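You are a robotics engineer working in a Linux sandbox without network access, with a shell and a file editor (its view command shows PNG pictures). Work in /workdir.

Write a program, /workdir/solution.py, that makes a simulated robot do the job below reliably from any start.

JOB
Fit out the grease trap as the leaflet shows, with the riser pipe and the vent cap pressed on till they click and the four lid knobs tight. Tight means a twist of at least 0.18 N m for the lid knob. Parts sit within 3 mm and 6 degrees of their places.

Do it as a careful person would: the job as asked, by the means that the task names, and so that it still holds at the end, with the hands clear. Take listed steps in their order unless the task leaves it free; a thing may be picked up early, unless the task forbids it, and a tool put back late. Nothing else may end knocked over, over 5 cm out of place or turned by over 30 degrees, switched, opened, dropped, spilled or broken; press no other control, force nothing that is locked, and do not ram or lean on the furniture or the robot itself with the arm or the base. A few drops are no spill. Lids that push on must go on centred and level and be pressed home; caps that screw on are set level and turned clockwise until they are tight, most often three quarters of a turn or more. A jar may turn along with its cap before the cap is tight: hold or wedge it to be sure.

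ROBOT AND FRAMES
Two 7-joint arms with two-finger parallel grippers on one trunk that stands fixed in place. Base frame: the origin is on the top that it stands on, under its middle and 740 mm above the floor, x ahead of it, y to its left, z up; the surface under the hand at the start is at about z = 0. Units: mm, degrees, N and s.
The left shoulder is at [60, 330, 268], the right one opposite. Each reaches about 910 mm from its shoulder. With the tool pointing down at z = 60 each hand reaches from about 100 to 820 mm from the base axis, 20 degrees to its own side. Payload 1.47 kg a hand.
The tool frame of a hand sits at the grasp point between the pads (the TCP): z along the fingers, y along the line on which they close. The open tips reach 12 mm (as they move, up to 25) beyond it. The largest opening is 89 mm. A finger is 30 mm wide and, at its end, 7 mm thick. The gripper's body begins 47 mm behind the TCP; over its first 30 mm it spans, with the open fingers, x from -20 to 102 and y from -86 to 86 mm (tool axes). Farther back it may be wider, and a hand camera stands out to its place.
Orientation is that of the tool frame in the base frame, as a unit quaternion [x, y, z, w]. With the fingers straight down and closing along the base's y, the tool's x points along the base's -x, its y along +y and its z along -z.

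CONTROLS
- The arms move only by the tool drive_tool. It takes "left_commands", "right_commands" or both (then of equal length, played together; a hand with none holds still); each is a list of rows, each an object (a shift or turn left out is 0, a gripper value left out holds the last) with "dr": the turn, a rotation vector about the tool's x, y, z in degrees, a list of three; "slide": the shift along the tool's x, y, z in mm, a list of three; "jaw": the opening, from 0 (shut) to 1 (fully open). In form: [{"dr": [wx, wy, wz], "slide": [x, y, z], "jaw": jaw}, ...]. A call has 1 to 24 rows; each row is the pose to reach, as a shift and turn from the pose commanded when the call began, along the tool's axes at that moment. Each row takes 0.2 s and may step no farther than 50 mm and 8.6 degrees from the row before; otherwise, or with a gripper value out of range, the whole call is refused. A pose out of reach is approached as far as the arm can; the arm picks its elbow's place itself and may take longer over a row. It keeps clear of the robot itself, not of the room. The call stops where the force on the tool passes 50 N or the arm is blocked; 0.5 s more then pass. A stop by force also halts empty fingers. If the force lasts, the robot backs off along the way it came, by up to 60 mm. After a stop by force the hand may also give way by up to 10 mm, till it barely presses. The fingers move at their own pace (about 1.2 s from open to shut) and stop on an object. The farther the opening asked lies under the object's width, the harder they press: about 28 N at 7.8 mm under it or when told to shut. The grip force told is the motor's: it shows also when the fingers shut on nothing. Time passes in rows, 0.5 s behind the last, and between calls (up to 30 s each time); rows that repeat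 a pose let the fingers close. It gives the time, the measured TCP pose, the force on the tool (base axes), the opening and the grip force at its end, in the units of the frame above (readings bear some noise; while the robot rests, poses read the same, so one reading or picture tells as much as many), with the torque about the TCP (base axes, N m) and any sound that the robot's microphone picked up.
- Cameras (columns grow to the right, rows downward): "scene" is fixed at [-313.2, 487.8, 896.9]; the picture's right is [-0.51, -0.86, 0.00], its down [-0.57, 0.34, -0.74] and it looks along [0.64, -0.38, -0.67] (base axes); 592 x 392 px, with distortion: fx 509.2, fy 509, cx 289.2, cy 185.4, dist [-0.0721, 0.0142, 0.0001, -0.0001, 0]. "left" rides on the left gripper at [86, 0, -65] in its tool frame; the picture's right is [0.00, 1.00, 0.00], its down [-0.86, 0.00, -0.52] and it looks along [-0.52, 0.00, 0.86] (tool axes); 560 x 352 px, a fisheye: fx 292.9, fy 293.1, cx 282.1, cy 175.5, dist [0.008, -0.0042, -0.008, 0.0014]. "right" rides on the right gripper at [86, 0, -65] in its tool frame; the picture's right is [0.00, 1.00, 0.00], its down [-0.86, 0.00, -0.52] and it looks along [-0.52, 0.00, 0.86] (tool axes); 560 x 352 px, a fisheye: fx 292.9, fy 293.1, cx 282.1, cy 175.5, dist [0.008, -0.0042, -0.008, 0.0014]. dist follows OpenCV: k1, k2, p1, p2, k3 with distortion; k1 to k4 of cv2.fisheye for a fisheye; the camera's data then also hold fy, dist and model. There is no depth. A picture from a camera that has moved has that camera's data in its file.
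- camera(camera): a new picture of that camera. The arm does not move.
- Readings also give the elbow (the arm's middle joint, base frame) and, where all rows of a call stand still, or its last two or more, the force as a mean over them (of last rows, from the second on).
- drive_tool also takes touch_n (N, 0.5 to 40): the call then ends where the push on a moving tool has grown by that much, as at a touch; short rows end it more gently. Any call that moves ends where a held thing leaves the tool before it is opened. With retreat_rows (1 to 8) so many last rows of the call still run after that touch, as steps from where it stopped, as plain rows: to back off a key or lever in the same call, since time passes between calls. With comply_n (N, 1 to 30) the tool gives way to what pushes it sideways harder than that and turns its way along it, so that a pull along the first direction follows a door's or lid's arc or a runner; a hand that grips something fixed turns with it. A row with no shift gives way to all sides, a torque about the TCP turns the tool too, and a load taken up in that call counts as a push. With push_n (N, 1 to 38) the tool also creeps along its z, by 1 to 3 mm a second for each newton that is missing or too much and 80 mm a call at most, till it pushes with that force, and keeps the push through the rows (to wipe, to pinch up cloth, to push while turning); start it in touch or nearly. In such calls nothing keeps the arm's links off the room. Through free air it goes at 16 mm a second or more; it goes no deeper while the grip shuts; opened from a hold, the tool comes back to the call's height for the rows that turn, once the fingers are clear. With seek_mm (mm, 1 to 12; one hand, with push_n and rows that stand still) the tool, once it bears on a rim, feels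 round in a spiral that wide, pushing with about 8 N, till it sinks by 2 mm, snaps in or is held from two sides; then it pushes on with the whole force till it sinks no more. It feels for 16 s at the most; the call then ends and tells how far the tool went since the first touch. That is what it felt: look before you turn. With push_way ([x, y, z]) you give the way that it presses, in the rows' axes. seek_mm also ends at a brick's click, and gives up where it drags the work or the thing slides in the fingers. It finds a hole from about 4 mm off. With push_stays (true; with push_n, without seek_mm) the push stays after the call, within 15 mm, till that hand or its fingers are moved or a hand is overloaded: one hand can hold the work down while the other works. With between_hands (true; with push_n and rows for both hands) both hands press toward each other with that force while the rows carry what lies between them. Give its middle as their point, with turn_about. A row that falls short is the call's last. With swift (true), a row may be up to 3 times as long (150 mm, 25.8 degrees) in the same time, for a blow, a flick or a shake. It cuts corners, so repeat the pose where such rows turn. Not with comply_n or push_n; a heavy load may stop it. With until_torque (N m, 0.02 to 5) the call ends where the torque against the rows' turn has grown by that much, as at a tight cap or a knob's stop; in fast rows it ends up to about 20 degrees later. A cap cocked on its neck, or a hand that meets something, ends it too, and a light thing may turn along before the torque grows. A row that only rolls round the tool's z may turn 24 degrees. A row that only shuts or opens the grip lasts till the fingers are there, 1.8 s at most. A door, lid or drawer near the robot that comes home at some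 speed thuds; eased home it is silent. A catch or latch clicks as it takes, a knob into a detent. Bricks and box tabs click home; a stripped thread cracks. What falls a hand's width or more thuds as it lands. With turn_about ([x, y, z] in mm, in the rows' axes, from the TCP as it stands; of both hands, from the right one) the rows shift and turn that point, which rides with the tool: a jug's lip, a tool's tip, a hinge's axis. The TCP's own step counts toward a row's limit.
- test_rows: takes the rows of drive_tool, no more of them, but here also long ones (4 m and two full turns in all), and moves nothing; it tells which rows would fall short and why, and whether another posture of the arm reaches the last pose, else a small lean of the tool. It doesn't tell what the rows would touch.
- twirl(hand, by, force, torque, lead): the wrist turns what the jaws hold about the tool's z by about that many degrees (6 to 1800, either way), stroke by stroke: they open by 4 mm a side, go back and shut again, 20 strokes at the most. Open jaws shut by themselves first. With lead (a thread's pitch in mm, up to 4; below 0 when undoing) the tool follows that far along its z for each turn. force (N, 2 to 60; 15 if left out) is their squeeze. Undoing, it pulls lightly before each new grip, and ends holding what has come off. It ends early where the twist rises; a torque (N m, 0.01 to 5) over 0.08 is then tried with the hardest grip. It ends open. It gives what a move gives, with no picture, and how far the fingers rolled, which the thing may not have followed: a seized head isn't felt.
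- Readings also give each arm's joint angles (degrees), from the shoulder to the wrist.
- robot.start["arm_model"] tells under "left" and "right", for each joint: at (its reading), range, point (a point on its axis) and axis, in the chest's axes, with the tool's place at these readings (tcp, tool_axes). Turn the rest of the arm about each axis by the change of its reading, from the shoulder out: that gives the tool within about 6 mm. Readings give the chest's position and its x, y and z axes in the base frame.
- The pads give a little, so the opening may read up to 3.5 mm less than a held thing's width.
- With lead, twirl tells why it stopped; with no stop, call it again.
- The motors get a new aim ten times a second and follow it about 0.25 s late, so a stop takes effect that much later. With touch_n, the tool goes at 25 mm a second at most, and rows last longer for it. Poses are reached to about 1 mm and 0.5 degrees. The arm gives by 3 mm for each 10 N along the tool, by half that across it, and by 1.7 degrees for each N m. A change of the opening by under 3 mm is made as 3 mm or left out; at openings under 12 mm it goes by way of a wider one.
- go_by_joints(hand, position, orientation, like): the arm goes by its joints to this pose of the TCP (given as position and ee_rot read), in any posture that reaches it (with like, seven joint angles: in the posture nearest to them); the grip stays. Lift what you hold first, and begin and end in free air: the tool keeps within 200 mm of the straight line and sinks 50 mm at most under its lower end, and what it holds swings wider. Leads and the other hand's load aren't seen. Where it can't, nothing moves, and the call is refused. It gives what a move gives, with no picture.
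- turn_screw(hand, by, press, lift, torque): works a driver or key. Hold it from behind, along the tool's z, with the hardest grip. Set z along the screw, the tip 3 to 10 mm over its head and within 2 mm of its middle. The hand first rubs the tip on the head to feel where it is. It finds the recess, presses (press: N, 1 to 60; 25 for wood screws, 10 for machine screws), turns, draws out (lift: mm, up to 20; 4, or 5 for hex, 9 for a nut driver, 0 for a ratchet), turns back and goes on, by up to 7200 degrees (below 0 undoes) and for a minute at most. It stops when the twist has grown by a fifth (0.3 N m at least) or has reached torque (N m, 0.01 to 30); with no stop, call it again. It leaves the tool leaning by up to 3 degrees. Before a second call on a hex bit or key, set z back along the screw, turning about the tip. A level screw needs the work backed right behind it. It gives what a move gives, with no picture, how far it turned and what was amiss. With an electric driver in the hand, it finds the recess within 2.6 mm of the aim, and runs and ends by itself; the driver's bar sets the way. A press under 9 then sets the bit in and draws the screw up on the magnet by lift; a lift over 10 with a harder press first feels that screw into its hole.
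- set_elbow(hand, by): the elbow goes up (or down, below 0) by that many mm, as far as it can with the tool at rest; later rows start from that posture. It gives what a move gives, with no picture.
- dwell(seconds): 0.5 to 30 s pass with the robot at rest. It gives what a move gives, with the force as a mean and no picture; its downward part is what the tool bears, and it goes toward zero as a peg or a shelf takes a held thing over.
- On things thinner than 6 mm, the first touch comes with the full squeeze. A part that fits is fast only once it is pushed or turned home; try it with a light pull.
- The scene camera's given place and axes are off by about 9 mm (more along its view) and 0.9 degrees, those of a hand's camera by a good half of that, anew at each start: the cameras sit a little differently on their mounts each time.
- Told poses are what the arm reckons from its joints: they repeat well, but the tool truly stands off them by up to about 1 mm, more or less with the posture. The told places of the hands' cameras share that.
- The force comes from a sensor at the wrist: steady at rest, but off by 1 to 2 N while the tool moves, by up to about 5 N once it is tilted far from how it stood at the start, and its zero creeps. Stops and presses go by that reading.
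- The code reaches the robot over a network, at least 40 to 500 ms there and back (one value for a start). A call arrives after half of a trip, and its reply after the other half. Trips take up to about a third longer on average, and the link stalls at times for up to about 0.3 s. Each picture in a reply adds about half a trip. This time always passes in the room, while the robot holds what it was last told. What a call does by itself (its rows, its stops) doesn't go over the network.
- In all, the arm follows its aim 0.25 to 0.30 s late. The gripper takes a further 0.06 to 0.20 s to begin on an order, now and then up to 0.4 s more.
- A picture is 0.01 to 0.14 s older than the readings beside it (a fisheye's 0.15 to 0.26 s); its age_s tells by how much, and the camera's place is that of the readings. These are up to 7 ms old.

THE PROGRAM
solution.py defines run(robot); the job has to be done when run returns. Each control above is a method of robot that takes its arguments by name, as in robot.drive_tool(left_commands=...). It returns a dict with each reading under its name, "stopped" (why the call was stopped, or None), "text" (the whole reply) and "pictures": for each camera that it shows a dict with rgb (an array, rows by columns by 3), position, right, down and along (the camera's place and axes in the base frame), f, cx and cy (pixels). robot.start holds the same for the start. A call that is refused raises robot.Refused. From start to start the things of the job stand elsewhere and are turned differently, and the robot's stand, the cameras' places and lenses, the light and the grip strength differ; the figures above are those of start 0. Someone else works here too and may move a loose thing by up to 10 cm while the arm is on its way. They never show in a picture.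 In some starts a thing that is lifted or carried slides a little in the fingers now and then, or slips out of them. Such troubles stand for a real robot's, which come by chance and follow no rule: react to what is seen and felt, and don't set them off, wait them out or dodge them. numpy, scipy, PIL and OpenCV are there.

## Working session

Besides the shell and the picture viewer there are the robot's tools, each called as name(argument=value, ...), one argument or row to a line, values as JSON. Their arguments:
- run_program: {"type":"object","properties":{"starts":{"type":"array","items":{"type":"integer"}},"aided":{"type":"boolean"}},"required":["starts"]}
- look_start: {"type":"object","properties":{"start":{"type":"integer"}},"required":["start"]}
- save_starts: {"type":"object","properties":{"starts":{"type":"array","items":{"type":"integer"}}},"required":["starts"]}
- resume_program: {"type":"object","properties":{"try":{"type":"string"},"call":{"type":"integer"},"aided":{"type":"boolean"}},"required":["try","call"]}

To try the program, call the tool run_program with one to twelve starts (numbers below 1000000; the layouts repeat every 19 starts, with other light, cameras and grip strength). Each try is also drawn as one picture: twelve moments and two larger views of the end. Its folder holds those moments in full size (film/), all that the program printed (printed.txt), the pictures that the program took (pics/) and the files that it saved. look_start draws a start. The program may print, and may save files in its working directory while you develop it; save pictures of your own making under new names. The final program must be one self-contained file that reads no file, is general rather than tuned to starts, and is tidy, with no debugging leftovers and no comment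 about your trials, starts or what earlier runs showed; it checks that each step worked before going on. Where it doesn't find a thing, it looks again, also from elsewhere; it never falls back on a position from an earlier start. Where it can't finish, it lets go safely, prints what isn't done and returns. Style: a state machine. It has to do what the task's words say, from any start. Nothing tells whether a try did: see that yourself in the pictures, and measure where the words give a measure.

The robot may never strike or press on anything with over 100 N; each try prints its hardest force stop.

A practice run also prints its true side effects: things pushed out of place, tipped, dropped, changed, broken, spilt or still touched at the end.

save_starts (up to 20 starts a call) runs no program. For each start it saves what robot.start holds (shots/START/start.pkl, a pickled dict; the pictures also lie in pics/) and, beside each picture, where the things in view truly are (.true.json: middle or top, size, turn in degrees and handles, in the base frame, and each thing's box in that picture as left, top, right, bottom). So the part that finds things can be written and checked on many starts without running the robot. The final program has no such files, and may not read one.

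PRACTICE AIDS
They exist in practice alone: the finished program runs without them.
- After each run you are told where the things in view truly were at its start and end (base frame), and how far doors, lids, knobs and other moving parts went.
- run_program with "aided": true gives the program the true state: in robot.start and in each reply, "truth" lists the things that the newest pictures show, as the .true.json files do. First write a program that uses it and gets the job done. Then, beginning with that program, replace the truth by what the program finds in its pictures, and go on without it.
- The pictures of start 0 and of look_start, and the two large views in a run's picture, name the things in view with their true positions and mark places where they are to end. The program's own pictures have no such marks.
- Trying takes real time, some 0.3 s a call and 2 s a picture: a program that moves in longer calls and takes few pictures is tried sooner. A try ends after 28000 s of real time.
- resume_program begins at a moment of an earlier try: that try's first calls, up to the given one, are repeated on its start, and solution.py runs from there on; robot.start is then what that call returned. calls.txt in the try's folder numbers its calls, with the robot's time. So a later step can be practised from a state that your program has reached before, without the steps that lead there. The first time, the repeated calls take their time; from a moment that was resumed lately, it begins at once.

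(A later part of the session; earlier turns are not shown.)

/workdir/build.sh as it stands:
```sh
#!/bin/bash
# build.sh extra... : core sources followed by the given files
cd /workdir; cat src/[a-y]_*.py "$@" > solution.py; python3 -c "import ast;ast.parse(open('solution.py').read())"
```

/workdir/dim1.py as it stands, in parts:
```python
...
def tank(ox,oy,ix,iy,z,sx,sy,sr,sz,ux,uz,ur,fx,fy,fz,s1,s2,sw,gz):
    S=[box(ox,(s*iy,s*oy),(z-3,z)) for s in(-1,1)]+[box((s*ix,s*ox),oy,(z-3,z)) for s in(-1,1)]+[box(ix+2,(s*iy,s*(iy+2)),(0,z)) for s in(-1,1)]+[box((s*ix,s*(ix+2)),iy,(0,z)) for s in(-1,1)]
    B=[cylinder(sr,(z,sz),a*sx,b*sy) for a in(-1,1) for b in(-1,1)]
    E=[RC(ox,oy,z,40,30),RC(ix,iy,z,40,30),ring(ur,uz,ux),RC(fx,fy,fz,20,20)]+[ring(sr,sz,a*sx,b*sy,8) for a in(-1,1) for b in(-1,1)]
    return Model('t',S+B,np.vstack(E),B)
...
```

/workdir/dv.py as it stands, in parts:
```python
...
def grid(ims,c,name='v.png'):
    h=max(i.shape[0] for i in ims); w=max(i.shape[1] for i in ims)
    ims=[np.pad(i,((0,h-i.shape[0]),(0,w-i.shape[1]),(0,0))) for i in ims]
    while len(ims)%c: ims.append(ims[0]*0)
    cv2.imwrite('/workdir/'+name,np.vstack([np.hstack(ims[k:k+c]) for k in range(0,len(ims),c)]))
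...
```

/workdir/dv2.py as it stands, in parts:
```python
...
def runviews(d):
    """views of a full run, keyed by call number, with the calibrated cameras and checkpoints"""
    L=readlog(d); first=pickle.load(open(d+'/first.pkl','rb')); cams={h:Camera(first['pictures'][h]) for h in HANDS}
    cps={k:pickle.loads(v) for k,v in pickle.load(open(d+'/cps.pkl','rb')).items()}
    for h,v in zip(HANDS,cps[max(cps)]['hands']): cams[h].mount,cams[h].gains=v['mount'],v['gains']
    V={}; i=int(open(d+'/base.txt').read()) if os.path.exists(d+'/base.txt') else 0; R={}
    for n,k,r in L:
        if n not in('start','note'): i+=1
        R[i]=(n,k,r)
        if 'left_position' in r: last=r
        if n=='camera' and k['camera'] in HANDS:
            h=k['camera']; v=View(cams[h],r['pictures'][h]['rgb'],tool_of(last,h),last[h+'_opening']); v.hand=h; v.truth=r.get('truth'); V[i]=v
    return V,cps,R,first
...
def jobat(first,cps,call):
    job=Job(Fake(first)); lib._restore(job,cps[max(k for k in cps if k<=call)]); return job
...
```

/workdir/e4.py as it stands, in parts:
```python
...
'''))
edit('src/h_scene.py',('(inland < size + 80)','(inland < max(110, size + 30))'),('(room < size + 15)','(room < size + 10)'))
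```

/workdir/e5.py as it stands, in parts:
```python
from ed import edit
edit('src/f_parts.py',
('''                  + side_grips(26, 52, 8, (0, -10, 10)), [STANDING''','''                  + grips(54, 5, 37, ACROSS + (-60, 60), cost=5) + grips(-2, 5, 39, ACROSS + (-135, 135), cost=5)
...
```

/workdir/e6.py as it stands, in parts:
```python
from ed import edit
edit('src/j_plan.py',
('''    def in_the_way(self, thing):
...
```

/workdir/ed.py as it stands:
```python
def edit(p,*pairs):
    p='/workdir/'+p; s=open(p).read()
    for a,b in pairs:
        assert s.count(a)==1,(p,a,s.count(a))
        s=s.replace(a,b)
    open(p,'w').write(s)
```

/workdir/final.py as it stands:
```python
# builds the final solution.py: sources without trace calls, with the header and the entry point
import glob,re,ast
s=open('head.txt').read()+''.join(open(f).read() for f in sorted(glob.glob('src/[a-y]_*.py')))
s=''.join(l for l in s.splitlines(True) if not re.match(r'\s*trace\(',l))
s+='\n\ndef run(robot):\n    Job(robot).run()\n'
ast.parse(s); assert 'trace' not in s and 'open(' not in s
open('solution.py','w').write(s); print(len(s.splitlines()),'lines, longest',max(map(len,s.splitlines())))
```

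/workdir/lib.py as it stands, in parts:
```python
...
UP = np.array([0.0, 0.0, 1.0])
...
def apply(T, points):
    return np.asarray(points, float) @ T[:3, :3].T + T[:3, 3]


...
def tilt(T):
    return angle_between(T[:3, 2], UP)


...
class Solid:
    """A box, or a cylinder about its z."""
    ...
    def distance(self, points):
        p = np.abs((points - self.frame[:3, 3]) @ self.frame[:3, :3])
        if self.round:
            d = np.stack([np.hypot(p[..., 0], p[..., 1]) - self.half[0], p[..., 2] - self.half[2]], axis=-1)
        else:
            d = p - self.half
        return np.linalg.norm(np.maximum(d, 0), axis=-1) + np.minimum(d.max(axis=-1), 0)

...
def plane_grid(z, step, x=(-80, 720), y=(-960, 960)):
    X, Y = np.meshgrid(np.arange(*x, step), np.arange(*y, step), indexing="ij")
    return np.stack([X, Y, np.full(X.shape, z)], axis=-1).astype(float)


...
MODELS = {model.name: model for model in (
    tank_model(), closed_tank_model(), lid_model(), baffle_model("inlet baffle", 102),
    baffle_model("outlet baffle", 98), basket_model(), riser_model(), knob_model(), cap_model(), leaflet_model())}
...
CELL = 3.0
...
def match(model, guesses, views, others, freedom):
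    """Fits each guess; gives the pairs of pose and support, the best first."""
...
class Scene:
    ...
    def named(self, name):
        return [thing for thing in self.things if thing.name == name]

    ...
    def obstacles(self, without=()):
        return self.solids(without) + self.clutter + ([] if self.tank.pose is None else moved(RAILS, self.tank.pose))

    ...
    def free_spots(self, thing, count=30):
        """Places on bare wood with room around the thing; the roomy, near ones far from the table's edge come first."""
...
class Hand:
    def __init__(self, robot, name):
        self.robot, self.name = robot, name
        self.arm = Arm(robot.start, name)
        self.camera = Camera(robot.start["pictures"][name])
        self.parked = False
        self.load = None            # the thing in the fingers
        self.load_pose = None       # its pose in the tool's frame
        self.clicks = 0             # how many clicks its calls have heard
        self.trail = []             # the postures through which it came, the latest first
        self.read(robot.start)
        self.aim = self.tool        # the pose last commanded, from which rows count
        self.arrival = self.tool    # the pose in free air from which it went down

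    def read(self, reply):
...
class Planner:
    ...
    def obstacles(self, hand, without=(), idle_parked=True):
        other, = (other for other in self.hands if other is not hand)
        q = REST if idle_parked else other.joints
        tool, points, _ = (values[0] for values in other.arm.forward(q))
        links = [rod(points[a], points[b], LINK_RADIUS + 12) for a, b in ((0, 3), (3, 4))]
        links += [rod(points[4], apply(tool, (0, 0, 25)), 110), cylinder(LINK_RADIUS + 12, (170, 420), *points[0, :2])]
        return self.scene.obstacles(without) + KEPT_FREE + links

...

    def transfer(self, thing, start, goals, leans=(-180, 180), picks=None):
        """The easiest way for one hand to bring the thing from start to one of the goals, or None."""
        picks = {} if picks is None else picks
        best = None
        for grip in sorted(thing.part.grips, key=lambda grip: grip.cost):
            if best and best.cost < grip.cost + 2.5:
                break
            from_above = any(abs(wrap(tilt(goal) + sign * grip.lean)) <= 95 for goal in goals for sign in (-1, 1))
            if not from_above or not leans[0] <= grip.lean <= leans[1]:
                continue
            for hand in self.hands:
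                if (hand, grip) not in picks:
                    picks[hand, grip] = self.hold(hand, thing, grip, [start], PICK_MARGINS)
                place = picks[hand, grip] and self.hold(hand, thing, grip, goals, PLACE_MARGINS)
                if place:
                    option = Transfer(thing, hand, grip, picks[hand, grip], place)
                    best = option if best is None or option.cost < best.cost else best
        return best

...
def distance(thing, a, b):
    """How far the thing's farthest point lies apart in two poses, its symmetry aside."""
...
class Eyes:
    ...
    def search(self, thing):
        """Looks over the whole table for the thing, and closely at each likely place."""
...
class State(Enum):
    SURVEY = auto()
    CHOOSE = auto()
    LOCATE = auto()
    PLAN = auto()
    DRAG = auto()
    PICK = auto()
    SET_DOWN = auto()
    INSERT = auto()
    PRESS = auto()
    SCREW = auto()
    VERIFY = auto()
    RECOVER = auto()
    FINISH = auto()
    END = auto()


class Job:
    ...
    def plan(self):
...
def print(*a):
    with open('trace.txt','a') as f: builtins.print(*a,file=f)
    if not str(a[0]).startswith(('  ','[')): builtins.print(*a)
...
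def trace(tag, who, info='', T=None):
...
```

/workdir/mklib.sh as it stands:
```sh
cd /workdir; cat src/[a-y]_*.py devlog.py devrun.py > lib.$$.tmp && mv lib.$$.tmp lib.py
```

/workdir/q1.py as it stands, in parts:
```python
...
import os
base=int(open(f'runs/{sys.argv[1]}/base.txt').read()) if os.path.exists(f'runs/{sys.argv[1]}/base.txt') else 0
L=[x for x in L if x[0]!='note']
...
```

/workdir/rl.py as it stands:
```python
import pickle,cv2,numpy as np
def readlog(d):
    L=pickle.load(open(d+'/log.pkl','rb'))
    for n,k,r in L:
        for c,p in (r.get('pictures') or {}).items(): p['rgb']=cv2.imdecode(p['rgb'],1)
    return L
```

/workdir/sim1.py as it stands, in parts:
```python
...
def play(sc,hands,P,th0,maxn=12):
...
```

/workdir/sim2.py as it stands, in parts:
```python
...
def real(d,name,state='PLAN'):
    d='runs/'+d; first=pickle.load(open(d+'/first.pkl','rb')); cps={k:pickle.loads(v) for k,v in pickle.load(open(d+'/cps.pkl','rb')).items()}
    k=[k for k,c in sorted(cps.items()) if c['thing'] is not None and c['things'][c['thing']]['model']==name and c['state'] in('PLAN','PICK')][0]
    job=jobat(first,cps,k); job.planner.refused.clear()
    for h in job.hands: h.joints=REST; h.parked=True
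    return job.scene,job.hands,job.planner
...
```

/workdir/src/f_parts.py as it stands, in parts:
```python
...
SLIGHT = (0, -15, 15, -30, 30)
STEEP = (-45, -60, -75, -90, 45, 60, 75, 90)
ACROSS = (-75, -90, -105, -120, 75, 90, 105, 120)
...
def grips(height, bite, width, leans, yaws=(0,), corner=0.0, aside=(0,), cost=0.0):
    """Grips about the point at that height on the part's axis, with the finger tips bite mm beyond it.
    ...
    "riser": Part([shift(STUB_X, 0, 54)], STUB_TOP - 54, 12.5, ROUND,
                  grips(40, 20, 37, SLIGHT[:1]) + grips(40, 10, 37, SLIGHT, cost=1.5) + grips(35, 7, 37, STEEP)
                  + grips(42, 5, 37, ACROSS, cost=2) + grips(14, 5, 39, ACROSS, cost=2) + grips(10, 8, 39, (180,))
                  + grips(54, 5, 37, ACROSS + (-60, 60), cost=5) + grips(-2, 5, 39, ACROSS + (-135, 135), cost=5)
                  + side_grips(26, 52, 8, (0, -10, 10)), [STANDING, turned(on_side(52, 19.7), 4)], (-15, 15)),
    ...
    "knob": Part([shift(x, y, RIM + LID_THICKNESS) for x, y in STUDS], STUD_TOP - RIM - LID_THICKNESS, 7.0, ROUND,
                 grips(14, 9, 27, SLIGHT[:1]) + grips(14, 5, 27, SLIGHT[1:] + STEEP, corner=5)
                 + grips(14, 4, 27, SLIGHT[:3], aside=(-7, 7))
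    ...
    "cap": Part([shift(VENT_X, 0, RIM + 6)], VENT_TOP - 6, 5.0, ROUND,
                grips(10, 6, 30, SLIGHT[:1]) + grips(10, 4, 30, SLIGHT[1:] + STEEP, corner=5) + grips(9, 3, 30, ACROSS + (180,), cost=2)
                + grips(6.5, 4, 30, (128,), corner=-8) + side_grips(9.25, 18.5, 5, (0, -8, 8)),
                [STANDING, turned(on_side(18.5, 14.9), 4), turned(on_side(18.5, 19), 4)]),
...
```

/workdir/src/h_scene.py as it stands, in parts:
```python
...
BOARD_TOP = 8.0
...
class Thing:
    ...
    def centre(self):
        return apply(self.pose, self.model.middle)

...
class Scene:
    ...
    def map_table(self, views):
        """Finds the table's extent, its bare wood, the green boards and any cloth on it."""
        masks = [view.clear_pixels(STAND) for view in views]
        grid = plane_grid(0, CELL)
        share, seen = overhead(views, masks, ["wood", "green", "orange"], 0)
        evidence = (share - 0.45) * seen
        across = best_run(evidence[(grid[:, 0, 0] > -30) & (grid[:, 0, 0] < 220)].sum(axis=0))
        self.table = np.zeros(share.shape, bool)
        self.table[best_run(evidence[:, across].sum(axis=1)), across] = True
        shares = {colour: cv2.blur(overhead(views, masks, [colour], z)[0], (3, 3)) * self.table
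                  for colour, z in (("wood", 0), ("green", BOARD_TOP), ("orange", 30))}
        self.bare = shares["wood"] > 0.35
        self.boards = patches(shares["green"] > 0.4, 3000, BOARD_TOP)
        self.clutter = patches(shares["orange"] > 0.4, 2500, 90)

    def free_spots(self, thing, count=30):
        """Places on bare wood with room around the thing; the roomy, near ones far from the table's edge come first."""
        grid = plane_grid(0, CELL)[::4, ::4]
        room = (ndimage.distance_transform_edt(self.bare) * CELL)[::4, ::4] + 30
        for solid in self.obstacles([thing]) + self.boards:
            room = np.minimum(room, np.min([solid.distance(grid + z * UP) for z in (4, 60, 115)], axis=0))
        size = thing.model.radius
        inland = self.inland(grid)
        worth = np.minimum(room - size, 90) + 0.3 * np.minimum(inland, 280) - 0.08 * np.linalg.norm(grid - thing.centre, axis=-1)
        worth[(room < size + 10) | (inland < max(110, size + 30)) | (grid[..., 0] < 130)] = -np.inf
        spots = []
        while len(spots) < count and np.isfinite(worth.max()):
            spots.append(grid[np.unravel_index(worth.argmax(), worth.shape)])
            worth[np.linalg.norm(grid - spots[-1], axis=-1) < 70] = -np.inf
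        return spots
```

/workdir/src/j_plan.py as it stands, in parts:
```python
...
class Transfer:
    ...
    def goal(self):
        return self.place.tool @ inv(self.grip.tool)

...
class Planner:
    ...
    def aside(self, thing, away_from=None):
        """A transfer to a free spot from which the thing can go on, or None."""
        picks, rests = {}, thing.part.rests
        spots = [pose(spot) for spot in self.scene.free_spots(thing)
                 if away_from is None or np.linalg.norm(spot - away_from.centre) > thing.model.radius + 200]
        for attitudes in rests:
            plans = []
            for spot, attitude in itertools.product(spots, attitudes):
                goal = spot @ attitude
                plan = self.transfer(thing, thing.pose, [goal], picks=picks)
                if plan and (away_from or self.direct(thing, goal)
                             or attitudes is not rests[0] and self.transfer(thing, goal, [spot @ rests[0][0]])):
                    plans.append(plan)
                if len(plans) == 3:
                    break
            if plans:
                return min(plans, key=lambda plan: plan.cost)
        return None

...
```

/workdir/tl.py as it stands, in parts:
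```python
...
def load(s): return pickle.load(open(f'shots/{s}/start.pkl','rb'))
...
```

```bash
cd /workdir; for d in runs/023_* runs/036_*; do echo "$d: $(grep -E '^   plan riser' $d/trace.txt | awk '{printf "%s l%s %s%s%s%s %s | ", $3,$5,$15,$16,$17,$18,$NF}') $(grep -m1 'way riser' $d/trace.txt | sed 's/.* at //' | cut -c1-32)"; done | cut -c1-220
```

```text
runs/023_start58:  [257.3 761.2  19.3] t90.0 err [ 
runs/023_start59:  [136.3 -68.6  19.3] t90.0 err [-
runs/023_start62:  [113.6 179.9  19.3] t90.0 err [-
runs/023_start65:  [326.8  38.2  27.3] t90.0 err [-
runs/023_start68:  [ 97.2 -66.1  19.3] t90.0 err [ 
runs/023_start69:  [271.  296.9  27.3] t90.0 err [ 
runs/023_start71:  [304.4 207.2  27.3] t90.0 err [-
runs/023_start72:  [316.5  23.3  27.3] t90.0 err [0
runs/023_start73:  [217.7 277.   19.3] t90.0 err [0
runs/023_start75:  [249.4  53.3  27.3] t90.0 err [0
runs/023_start79:  [477.5 150.2  27.3] t90.0 err [-
runs/023_start80:  [417.9 -74.   19.3] t90.0 err [-
runs/036_start101: left l-75 spot[136.624.0.] 0 | left l0 seat+0[335.250.60.] 0 |  [167.3 481.3  19.3] t90.0 err [0
runs/036_start102: left l90 spot[630.264.20.] 89 | right l45 spot[604.264.-0.] 0 | left l0 seat+0[335.-300. 0 |  [523.2  44.8  27.3] t90.0 err [ 
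runs/036_start103: right l90 spot[162.-120. 89 | left l-75 spot[136.96.-0.] 0 | right l45 spot[136.-144. 0 | left l0 seat+0[335.-250. 0 |  [326.7  38.1  27.3] t90.0 err [-
runs/036_start104: left l-60 spot[136.108.0.] 0 | right l0 seat+0[335.-250. 0 |  [278.2 347.5  19.3] t90.0 err [0
runs/036_start105: left l90 spot[136.-146. 89 | right l-75 spot[568.-624. 0 | right l0 seat+0[335.-150. 0 |  [278.1 149.1  27.3] t90.0 err [0
runs/036_start108: left l-60 spot[604.528.0.] 0 | left l15 seat+0[205.139.60.] 0 |  [340.5 654.2  19.3] t90.0 err [ 
runs/036_start110: right l-75 spot[592.-504. 0 |  [316.3  23.7  27.3] t90.0 err [0
runs/036_start112: left l-60 spot[604.252.0.] 0 | left l75 spot[604.370.20.] 89 | left l-60 spot[604.252.0.] 0 | left l0 seat+0[375.-67.60.] 0 |  [499.8 450.9  19.3] t90.0 err [-
runs/036_start113: left l-75 spot[604.312.0.] 0 | left l90 spot[136.-146. 89 | right l-75 spot[184.-60.0.] 0 | left l0 seat+0[335.-251. 0 |  [247.5  53.7  27.3] t90.0 err [-
runs/036_start95: right l0 seat+0[335.-149. 0 |  [316.  164.9  34. ] t0.0 err [-1
runs/036_start96: left l45 spot[136.180.-0.] 0 | right l0 seat+0[335.150.60.] 0 |  [259.  761.9  19.3] t90.0 err [ 
runs/036_start99: right l-105 spot[554.120.20.] 89 | left l-60 spot[580.120.0.] 0 | left l0 seat+0[285.-300. 0 |  [417.8 -73.8  19.3] t90.0 err [-
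```

```bash
cd /workdir; cat dv.py | head -30; cat > t57.py <<'EOF'
from dv2 import *
import sys
ims=[]
for s in sys.argv[1:]:
    d='runs/'+s; first=pickle.load(open(d+'/first.pkl','rb')); cps={k:pickle.loads(v) for k,v in pickle.load(open(d+'/cps.pkl','rb')).items()}
    k=[k for k,c in sorted(cps.items()) if c['state'] in('PLAN','PICK')][0]; job=jobat(first,cps,k); sc=job.scene
    g=plane_grid(0,CELL); im=np.zeros(g.shape[:2]+(3,),np.uint8); im[sc.table]=60; im[sc.bare]=(120,160,190)
    for b in sc.boards: im[b.distance(g+UP)<0]=(60,160,60)
    for sol in sc.obstacles():
        im[np.min([sol.distance(g+z*UP) for z in (4,12,20,40,60,90,115,160,220)],axis=0)<1]=(230,230,230)
    th=sc.named('riser')[0]; cell=lambda p:(int((p[1]+960)/CELL),int((p[0]+80)/CELL))
    cv2.circle(im,cell(th.centre),8,(0,0,255),2); cv2.circle(im,cell(apply(sc.tank.pose,(90,0,0))),6,(255,0,255),2)
    for i,p in enumerate(sc.free_spots(th)): cv2.putText(im,str(i),(cell(p)[0]+6,cell(p)[1]-4),0,-0.35,(160,0,0),1)
    im=np.ascontiguousarray(im[::-1,::-1]); cv2.putText(im,s,(4,16),0,0.5,(0,255,255),1); ims.append(im)
grid(ims,2)
EOF
OMP_NUM_THREADS=1 python3 t57.py 036_start102 036_start103 036_start104 036_start105 036_start110 036_start112 036_start113 036_start99
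```

```text
import os; os.system('sh /workdir/mklib.sh')
from lib import *
from rl import readlog
import builtins,lib; print=lib.print=builtins.print
import pickle,time,sys
np.set_printoptions(suppress=True,precision=2,linewidth=170)
def tool_of(r,h): return pose(r[h+'_position'],Rotation.from_quat(r[h+'_ee_rot']).as_matrix())
def dataset(d,cal=True):
    L=readlog(d); cams={h:Camera(L[0][2]['pictures'][h]) for h in HANDS}; V=[]; note={}; truth=None
    for n,k,r in L:
        if 'left_position' in r: last=r
        if n=='note':
            note=k
            if k['tag']=='truth': truth=k['things']
        if n=='camera' and k['camera'] in HANDS:
            h=k['camera']; v=View(cams[h],r['pictures'][h]['rgb'],tool_of(last,h),last[h+'_opening']); v.hand=h; v.note=note; v.tag=note.get('tag'); v.truth=r.get('truth'); V.append(v)
    if cal:
        f=d+'/cal.pkl'
        if not os.path.exists(f):
            for h in HANDS: calibrate(cams[h],[v for v in V if v.hand==h and v.tag=='survey'])
            pickle.dump({h:(c.mount,c.gains) for h,c in cams.items()},open(f,'wb'))
        for h,(m,g) in pickle.load(open(f,'rb')).items(): cams[h].mount,cams[h].gains=m,g
    return V,cams,truth,L
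def six(T): return np.r_[T[:3,3],rotvec(T)]
DS=[f'runs/007_start{s}' for s in [0,1,3,4,5,6,7,10,13,17]]
def rect(v,T,ra,rb,res,grid=20,gain=1):
    # plane z=0 of T
    A,B=np.meshgrid(np.arange(ra[0],ra[1],res*np.sign(ra[1]-ra[0])),np.arange(rb[0],rb[1],res*np.sign(rb[1]-rb[0])))
    uv=v.project(apply(T,np.stack([A,B,0*A],-1))).astype(np.float32)
    im=cv2.remap(v.rgb,uv,None,cv2.INTER_CUBIC)[...,::-1].copy()
```

View /workdir/v.png

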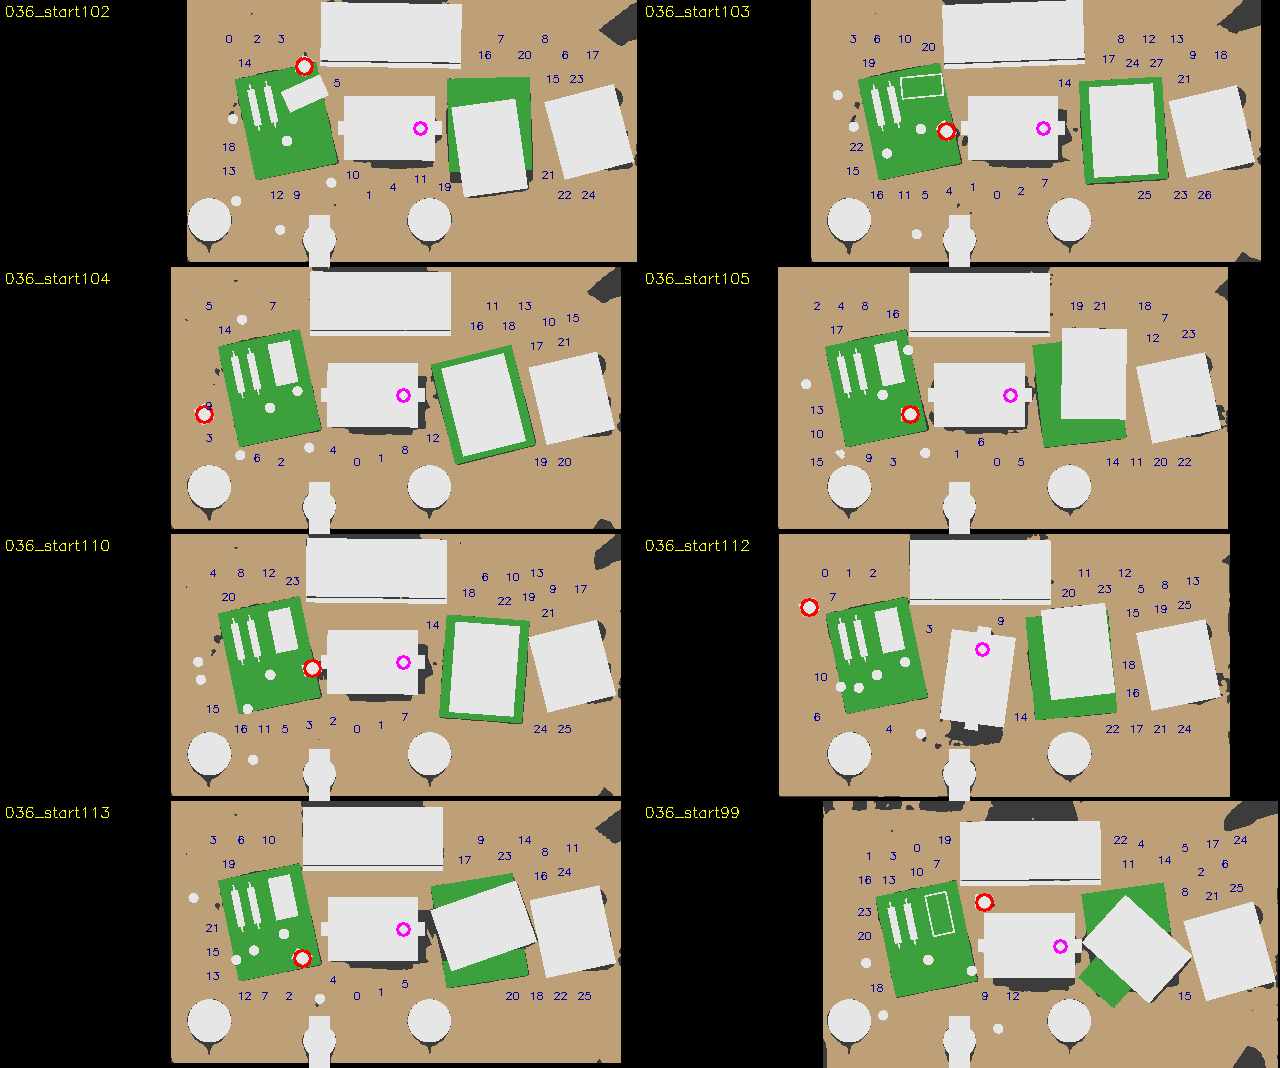

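```bash
cd /workdir; cat > t58.py <<'EOF'
import glob,re,ast
import numpy as np
for d in sorted(glob.glob('runs/023_*')+glob.glob('runs/036_*')+glob.glob('runs/022_*')+glob.glob('runs/04*')):
    out=[]; plan=''; last=None
    for l in open(d+'/trace.txt'):
        if l.startswith('   plan'): m=re.search(r'lean (\S+) w (\S+)',l); plan=m.group(1); last=None
        m=re.match(r'\s+(\d+) load ([a-z ]+) (\[.*\]\)\])',l)
        if m:
            v=ast.literal_eval(m.group(3)); b=v[1] if v[1][0]>v[0][0]+.09 else v[0]
            if np.linalg.norm(b[1][:3])>2.5: out.append('%s@%s l%s s%.2f %s'%(m.group(2),m.group(1),plan,b[0],np.round(b[1][:3]+[b[1][4]]).astype(int).tolist()))
        if 'slipped' in l: out.append('SLIP '+l.split('the ')[1].split(' slipped')[0]+' l'+plan)
    if out: print(d[5:],'; '.join(out)[:400])
EOF
python3 t58.py
```

```text
022_start61 riser@73 l-105 s0.56 [-1, 0, 4, 0]
023_start65 riser@100 l-75 s0.74 [-4, 1, 2, 3]; SLIP riser l-75; SLIP riser l0; outlet baffle@293 l0 s0.64 [0, 0, 5, 0]; basket@327 l0 s0.66 [-1, 1, 7, 0]
023_start68 riser@77 l90 s0.73 [-2, 1, 2, 0]
023_start69 riser@74 l-60 s0.51 [-8, 1, 4, 0]
023_start72 SLIP riser l-75
023_start75 SLIP riser l0; riser@139 l90 s0.68 [-1, 0, 6, 0]; inlet baffle@242 l0 s0.69 [-1, 0, 4, -1]
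023_start80 inlet baffle@176 l0 s0.69 [0, 0, 3, 0]; SLIP outlet baffle l0
036_start101 basket@217 l0 s0.70 [0, 0, 3, 0]
036_start102 riser@78 l90 s0.70 [-2, 1, 2, 0]
036_start103 outlet baffle@247 l0 s0.66 [-1, 1, 5, 0]
036_start108 outlet baffle@188 l0 s0.54 [-1, 1, 7, 0]
036_start110 SLIP riser l-75
036_start112 SLIP riser l-60; riser@102 l75 s0.42 [-1, 0, 3, 0]; SLIP inlet baffle l0
036_start95 basket@192 l0 s0.70 [0, 1, 4, 0]
040_start105 knob@341 l90 s0.70 [2, 1, -2, 0]; knob@493 l-75 s0.80 [-2, 1, 2, 0]
041_start108 SLIP cap l-15
```

```bash
cd /workdir; cat > t59.py <<'EOF'
from dv2 import *
import glob
out={}
for d in sorted(glob.glob('runs/02[3-9]_*')+glob.glob('runs/03[0-6]_*')+glob.glob('runs/041*')):
    try: cps={k:pickle.loads(v) for k,v in pickle.load(open(d+'/cps.pkl','rb')).items()}
    except Exception: continue
    b=int(open(d+'/base.txt').read()) if os.path.exists(d+'/base.txt') else 0
    ks=sorted(cps); prev=None
    for k in ks:
        c=cps[k]
        if c['thing'] is None: continue
        t=c['things'][c['thing']]
        if t.get('lost') and prev is None and k>b and cps[ks[ks.index(k)-1]]['state'] in('INSERT','SET_DOWN','PICK'):
            h=c['hands'][c['transfer']['hand']]; prev=(t['model'],apply(h['tool']@h['load_pose'],MODELS[t['model']].middle))
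        elif prev and not t.get('lost') and t['pose'] is not None:
            C=apply(t['pose'],MODELS[t['model']].middle); out.setdefault(prev[0],[]).append('%d(z%d>%d t%d)'%(np.linalg.norm((C-prev[1])[:2]),prev[1][2],C[2],tilt(t['pose']))); prev=None
    if prev: out.setdefault(prev[0],[]).append('NF')
for k,v in out.items(): print(k,' '.join(v))
EOF
OMP_NUM_THREADS=1 python3 t59.py; grep -n "" runs/036_start110/trace.txt | sed -n '14,30p' | cut -c1-200; python3 q1.py 036_start110 66 80 | cut -c1-200
```

```text
inlet baffle 173(z246>11 t87) 96(z245>3 t87) 213(z253>11 t87) 26(z236>9 t80)
outlet baffle 84(z240>9 t79) 83(z239>22 t106) 33(z248>101 t39)
basket 171(z247>43 t99) 84(z238>58 t0)
riser 133(z200>19 t89) 114(z224>19 t89) 182(z207>19 t95) 219(z210>26 t180) 171(z195>27 t89) 211(z250>19 t89) 113(z199>30 t89) 471(z205>59 t0) 505(z219>58 t0) 467(z212>58 t0) NF 63(z207>19 t89)
lid 643(z207>10 t0) 49(z219>37 t0) 180(z204>38 t6) 48(z205>37 t0) 65(z216>37 t0) 116(z205>137 t0)
knob 64(z202>18 t180) 850(z195>13 t126) 279(z231>10 t0) 72(z197>18 t180) 112(z213>21 t89) 92(z202>11 t2)
cap 40(z215>17 t0) 69(z215>132 t1) 47(z213>128 t0) 35(z198>133 t1) 149(z234>17 t0) 26(z191>17 t0)
14:   53 stock knob (0.41, 0.79) at [282.5 356.   10. ] t0.0 err [0.5 0.  0. ] true t0
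15:   53 stock knob (0.36, 0.79) at [336.  363.9  10. ] t0.0 err [ 0.  -0.1  0. ] true t0
16:   53 stock cap (0.68, 0.82) at [297.2 147.6  17.2] t0.0 err [ 0.2  0.6 -0.8] true t0
17:[53 t91 cpu48] CHOOSE 
18:[53 t91 cpu48] LOCATE riser
19:   59 inspect riser [(0.37, 0.49), (0.1, 0.19), (0.3, 0.49)] at [316.   23.4  27.3] t90.0 err [0.  0.4 0.3] true t92
20:   59 way riser (3.2, (7.2)) at [316.   23.4  27.3] t90.0 err [0.  0.4 0.3] true t92
21:[59 t129 cpu49] PLAN riser
22:   plan riser right lean -75 w 37 cost 18.3 (4.5 4.3) op 56 48 spot [ 592. -504.    0.] tilt 0
23:[59 t129 cpu69] PICK riser
24:   64 refit riser (0.44, 1.0, 1.3) at [315.8  24.4  27.3] t90.0 err [-0.2  1.4  0.3] true t92
25:   64 way riser (1.0, (5.0)) at [315.8  24.4  27.3] t90.0 err [-0.2  1.4  0.3] true t92
26:   68 gripped right 35.7 
27:[70 t172 cpu69] SET_DOWN riser
28:Setback in SET_DOWN: the riser slipped out of the fingers
29:[75 t178 cpu69] RECOVER riser
30:[75 t178 cpu69] LOCATE riser
66 drive_tool right {'touch_n': 4.0, 'rows': (2, {'slide': [3.8, -3.9, 14.0], 'dr': [0.0, -0.0, 0.0]})} t 164.8 [296.0, 47.8, 71.4] [51.0, 12.0, 14.0, 131.0, -36.0, 44.0, -13.0] F [-0.2, -0.4, -0.6] o
67 drive_tool right {'touch_n': 4.0, 'rows': (3, {'slide': [0.0, 0.0, 28.0], 'dr': [0.0, 0.0, 0.0]})} t 166.6 [304.5, 42.6, 45.1] [51.0, 16.0, 13.0, 132.0, -40.0, 41.0, -10.0] F [-0.3, -0.5, -0.5] op 
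68 drive_tool right {'rows': (1, {'jaw': 0.0})} t 168.4 [304.4, 42.5, 45.2] [51.0, 16.0, 13.0, 132.0, -40.0, 40.0, -10.0] F [-0.5, -0.3, -0.5] op 35.7 right joints allow a turn about the tool's z of: 
69 drive_tool right {'touch_n': 18, 'rows': (4, {'slide': [-7.5, 7.8, -28.0], 'dr': [0.0, 0.0, 0.0]})} t 170.3 [305.0, 43.0, 75.5] [50.0, 12.0, 14.0, 131.0, -36.0, 44.0, -14.0] F [-0.4, -0.3, -1.4] op
70 drive_tool right {'rows': (5, {'slide': [-36.8, 38.0, -137.2], 'dr': [0.0, 0.0, 0.0]})} t 172.1 [304.6, 42.6, 222.2] [49.0, -3.0, 17.0, 123.0, -22.0, 63.0, -29.0] F [-0.7, -0.5, -1.1] op 35.7 right
71 go_by_joints right {'to': [409.0, -128.0, 191.0]} t 174.1 [408.4, -128.3, 190.8] [13.0, 5.0, 12.0, 116.0, 9.0, 78.0, -66.0] F [-0.4, -0.3, -0.1] op 35.1 
72 go_by_joints right {'to': [488.0, -286.0, 232.0]} t 175.8 [487.9, -285.9, 232.4] [-20.0, 12.0, 4.0, 110.0, 41.0, 93.0, -104.0] F [-0.1, -0.6, -0.2] op 35.1 
73 go_by_joints right {'to': [587.0, -522.0, 232.0]} t 177.3 [586.6, -522.6, 232.7] [-44.0, 42.0, 0.0, 78.0, 61.0, 106.0, -129.0] F [-0.3, -0.1, -1.1] op 31.9 heard: thud
74 dwell right {'seconds': 0.5} t 178.5 [586.9, -522.5, 231.7] [-44.0, 42.0, 0.0, 78.0, 61.0, 106.0, -129.0] F [-0.3, -0.2, -0.7] op 0.0 
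75 camera right {'camera': 'right'} t None None 0 F None op None taken
76 go_by_joints right {'to': [635.0, -528.0, 275.0]} t 179.7 [586.9, -522.4, 231.6] [-44.0, 42.0, 0.0, 78.0, 61.0, 106.0, -129.0] F [-0.4, -0.5, -0.7] op 0.0 stopped (right hand): the held thing left 
77 go_by_joints right {'to': [635.0, -528.0, 275.0]} t 183.6 [634.7, -527.8, 274.4] [-17.0, 27.0, -2.0, 73.0, 1.0, 80.0, 11.0] F [-0.1, -0.4, -0.7] op 0.0 
78 drive_tool right {'rows': (1, {'jaw': 1.0})} t 185.7 [634.7, -527.8, 274.3] [-17.0, 27.0, -2.0, 73.0, 1.0, 80.0, 10.0] F [-0.2, -0.2, -0.5] op 88.7 right joints allow a turn about the tool's z of: 
79 dwell right {'seconds': 0.5} t 186.9 [634.7, -527.8, 274.3] [-17.0, 27.0, -2.0, 73.0, 1.0, 80.0, 10.0] F [-0.2, -0.3, -0.4] op 88.7 
80 camera right {'camera': 'right'} t None None 0 F None op None taken
[(73, 'thud')]
```

```bash
cd /workdir; cp -r src src_bak_1930; cat > e7.py <<'EOF'
from ed import edit
edit('src/h_scene.py',('''        self.bare = shares["wood"] > 0.35
''','''        self.bare = shares["wood"] + shares["green"] > 0.35
'''),
('''    def free_spots(self, thing, count=30):
        """Places on bare wood with room around the thing; the roomy, near ones far from the table's edge come first."""
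        grid = plane_grid(0, CELL)[::4, ::4]
        room = (ndimage.distance_transform_edt(self.bare) * CELL)[::4, ::4] + 30
        for solid in self.obstacles([thing]) + self.boards:
            room = np.minimum(room, np.min([solid.distance(grid + z * UP) for z in (4, 60, 115)], axis=0))
        size = thing.model.radius
        inland = self.inland(grid)
        worth = np.minimum(room - size, 90) + 0.3 * np.minimum(inland, 280) - 0.08 * np.linalg.norm(grid - thing.centre, axis=-1)
''','''    def free_spots(self, thing, count=50):
        """Level places with room around the thing; the near, roomy ones far from the table's edge come first."""
        grid = plane_grid(0, CELL)[::4, ::4]
        room = (ndimage.distance_transform_edt(self.bare) * CELL)[::4, ::4] + 30
        for solid in self.obstacles([thing]):
            room = np.minimum(room, np.min([solid.distance(grid + z * UP) for z in (4, 60, 115)], axis=0))
        for board in self.boards:
            outside = Solid(board.frame, board.half + 999 * UP).distance(grid)
            room, grid[outside < 0, 2] = np.minimum(room, np.abs(outside)), BOARD_TOP
        size, inland = thing.model.radius, self.inland(grid)
        worth = np.minimum(room - size, 50) + 0.3 * np.minimum(inland, 280) - 0.3 * np.linalg.norm(grid - thing.centre, axis=-1)
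'''),('axis=-1) < 70] = -np.inf','axis=-1) < 55] = -np.inf'))
edit('src/j_plan.py',('''                return min(plans, key=lambda plan: plan.cost)''','''                return min(plans, key=lambda plan: plan.cost + np.linalg.norm(plan.goal[:3, 3] - thing.centre) / 80)'''))
EOF
python3 e7.py; sh mklib.sh
cat > sim5.py <<'EOF'
from sim2 import *
for d in sys.argv[1:]:
    sc,hands,P=real(d,'riser'); th=sc.named('riser')[0]
    for b in sc.boards: sc.bare|=b.distance(plane_grid(0,CELL)+UP)<4
    print(d[4:],th.centre[:2].round(),' | '.join(play(sc,hands,P,th)).replace('. ',' ').replace('.]',']'),flush=True)
EOF
(OMP_NUM_THREADS=1 python3 sim5.py 036_start101 036_start102 036_start103 036_start104 036_start105 036_start108 023_start58 023_start59 023_start62 > s1.txt 2>&1 &
OMP_NUM_THREADS=1 python3 sim5.py 036_start110 036_start112 036_start113 036_start96 036_start99 023_start68 023_start69 023_start71 023_start73 023_start79 > s2.txt 2>&1; wait) ; cat s1.txt s2.txt | cut -c1-260
```

```text
start101 [167. 482.] l l-75 w37 c21 [280 576] t0 top204/1 16+0s | l l0 w37 c4 seat+0 top185/1 0+0s
start102 [522.  45.] l l90 w52 c16 [578  84] t89 top209/1 54+0s | l l-75 w37 c17 [604  84] t0 top204/1 17+0s | l l15 w37 c6 seat+0 top184/2 2+0s
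start103 [328.  39.] r l90 w52 c15 [318  60] t89 top206/1 61+0s | r l45 w37 c9 [280  60] t0 top206/1 8+0s | l l0 w37 c3 seat+0 top222/1 1+0s
start104 [278. 347.] l l-60 w37 c12 [268 312] t0 top207/1 14+0s | r l0 w37 c5 seat+0 top259/1 1+0s
start105 [278. 149.] r l90 w37 c13 [268 202] t89 top207/1 69+0s | r l-75 w37 c17 [268 204] t0 top236/2 17+0s | r l0 w37 c3 seat+0 top210/1 1+0s
start108 [341. 655.] l l-60 w37 c10 [352 624] t0 top204/1 5+0s | l l0 w37 c6 seat+0 top200/1 1+0s
start58 [257. 762.] l l45 w37 c11 [220 708] t0 top204/1 3+0s | l l0 w37 c3 seat+0 top188/1 0+0s
start59 [137. -69.] l l-75 w39 c18 [220 -14] t89 top204/1 54+0s | r l-60 w37 c10 [220  24] t0 top205/1 16+0s | l l0 w37 c4 seat+0 top233/1 1+0s
start62 [113. 179.] r l-60 w37 c11 [244  24] t0 top204/2 18+0s | l l0 w37 c3 seat+0 top230/1 1+0s
start110 [316.  23.] r l-75 w37 c18 [292  72] t0 top204/1 13+0s | l l0 w37 c3 seat+0 top222/1 1+0s
start112 [500. 451.] l l-60 w37 c10 [568 396] t0 top211/1 3+0s | l l0 w37 c3 seat+0 top184/2 0+0s
start113 [250.  52.] r l-75 w37 c16 [268  60] t0 top204/1 25+0s | l l0 w37 c3 seat+0 top224/1 1+0s
start96 [258. 762.] l l45 w37 c11 [220 708] t0 top204/1 4+0s | l l0 w37 c3 seat+0 top188/1 0+0s
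start99 [418. -74.] l l-105 w39 c20 [544 118] t89 top204/1 29+0s | l l-60 w37 c10 [544 144] t0 top206/1 5+0s | l l0 w37 c4 seat+0 top185/2 1+0s
start68 [ 96. -67.] r l-75 w37 c19 [148 -24] t0 top226/1 12+0s | r l0 w37 c7 seat+0 top185/1 2+0s
start69 [270. 298.] r l-60 w37 c16 [280 168] t0 top209/2 22+0s | r l0 w37 c5 seat+0 top213/1 1+0s
start71 [305. 207.] r l45 w37 c12 [256 240] t0 top204/2 12+0s | r l0 w37 c3 seat+0 top209/1 0+0s
start73 [217. 277.] r l-75 w37 c22 [220 144] t0 top284/2 23+0s | r l0 w37 c6 seat+0 top220/1 2+0s
start79 [477. 150.] l l90 w52 c14 [434 144] t89 top212/1 57+0s | l l45 w37 c9 [448 144] t0 top204/1 5+0s | l l0 w37 c3 seat+0 top203/1 0+0s
```

```bash
cd /workdir; cat > e7.py <<'EOF'
from ed import edit
edit('src/f_parts.py',('STEEP = (-45, -60, -75, -90, 45, 60, 75, 90)','STEEP = (-60, -75, -90, 60, 75, 90)'),
('''grips(40, 10, 37, SLIGHT, cost=1.5) + grips(35, 7, 37, STEEP)
''','''grips(40, 10, 37, SLIGHT, cost=1.5)
                  + grips(35, 7, 37, HALFWAY) + grips(35, 10, 37, STEEP)
'''),('STEEP = (','HALFWAY = (-45, 45)\nSTEEP = ('),
('grips(14, 5, 27, SLIGHT[1:] + STEEP, corner=5)','grips(14, 5, 27, SLIGHT[1:] + HALFWAY + STEEP, corner=5)'),
('grips(10, 4, 30, SLIGHT[1:] + STEEP, corner=5) + grips(9, 3, 30, ACROSS + (180,), cost=2)\n                +','grips(10, 4, 30, SLIGHT[1:] + HALFWAY + STEEP, corner=5)\n                + grips(9, 3, 30, ACROSS + (180,), cost=2)\n                +'))
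EOF
python3 e7.py; sh mklib.sh
(OMP_NUM_THREADS=1 python3 sim5.py 036_start101 036_start104  036_start108 023_start62 > s1.txt 2>&1 &
OMP_NUM_THREADS=1 python3 sim5.py 036_start110 036_start113 023_start68 023_start69 023_start73 > s2.txt 2>&1; wait) ; cat s1.txt s2.txt | cut -c1-260; echo 'dict()' > cfg.txt; ./build.sh devlog.py devrun.py
```

```text
start101 [167. 482.] l l-75 w37 c21 [280 576] t0 top204/1 14+0s | l l0 w37 c4 seat+0 top185/1 0+0s
start104 [278. 347.] l l-60 w37 c17 [268 312] t0 top210/1 16+0s | r l0 w37 c5 seat+0 top259/1 1+0s
start108 [341. 655.] l l45 w37 c11 [352 624] t0 top204/1 5+0s | l l0 w37 c6 seat+0 top200/1 1+0s
start62 [113. 179.] l l-45 w37 c14 [196 144] t0 top204/1 21+0s | r l0 w37 c7 seat+0 top219/1 3+0s
start110 [316.  23.] r l-75 w37 c18 [292  72] t0 top204/1 11+0s | l l0 w37 c3 seat+0 top222/1 1+0s
start113 [250.  52.] r l-75 w37 c16 [268  60] t0 top204/1 25+0s | l l0 w37 c3 seat+0 top224/1 0+0s
start68 [ 96. -67.] r l-75 w37 c19 [148 -24] t0 top226/1 10+0s | r l0 w37 c7 seat+0 top185/1 2+0s
start69 [270. 298.] r l-60 w37 c17 [280 168] t0 top211/2 17+0s | r l0 w37 c5 seat+0 top213/1 1+0s
start73 [217. 277.] r l-75 w37 c22 [220 144] t0 top284/2 18+0s | r l0 w37 c6 seat+0 top220/1 2+0s
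```

```bash
cd /workdir; cat > e7.py <<'EOF'
from ed import edit
edit('src/f_parts.py',('HALFWAY = (-45, 45)\nSTEEP = (-60, -75, -90, 60, 75, 90)','HALFWAY = (-45, -60, 45, 60)\nSTEEP = (-75, -90, 75, 90)'))
EOF
python3 e7.py; sh mklib.sh; ./build.sh devlog.py devrun.py
```

```text
(no output)
```

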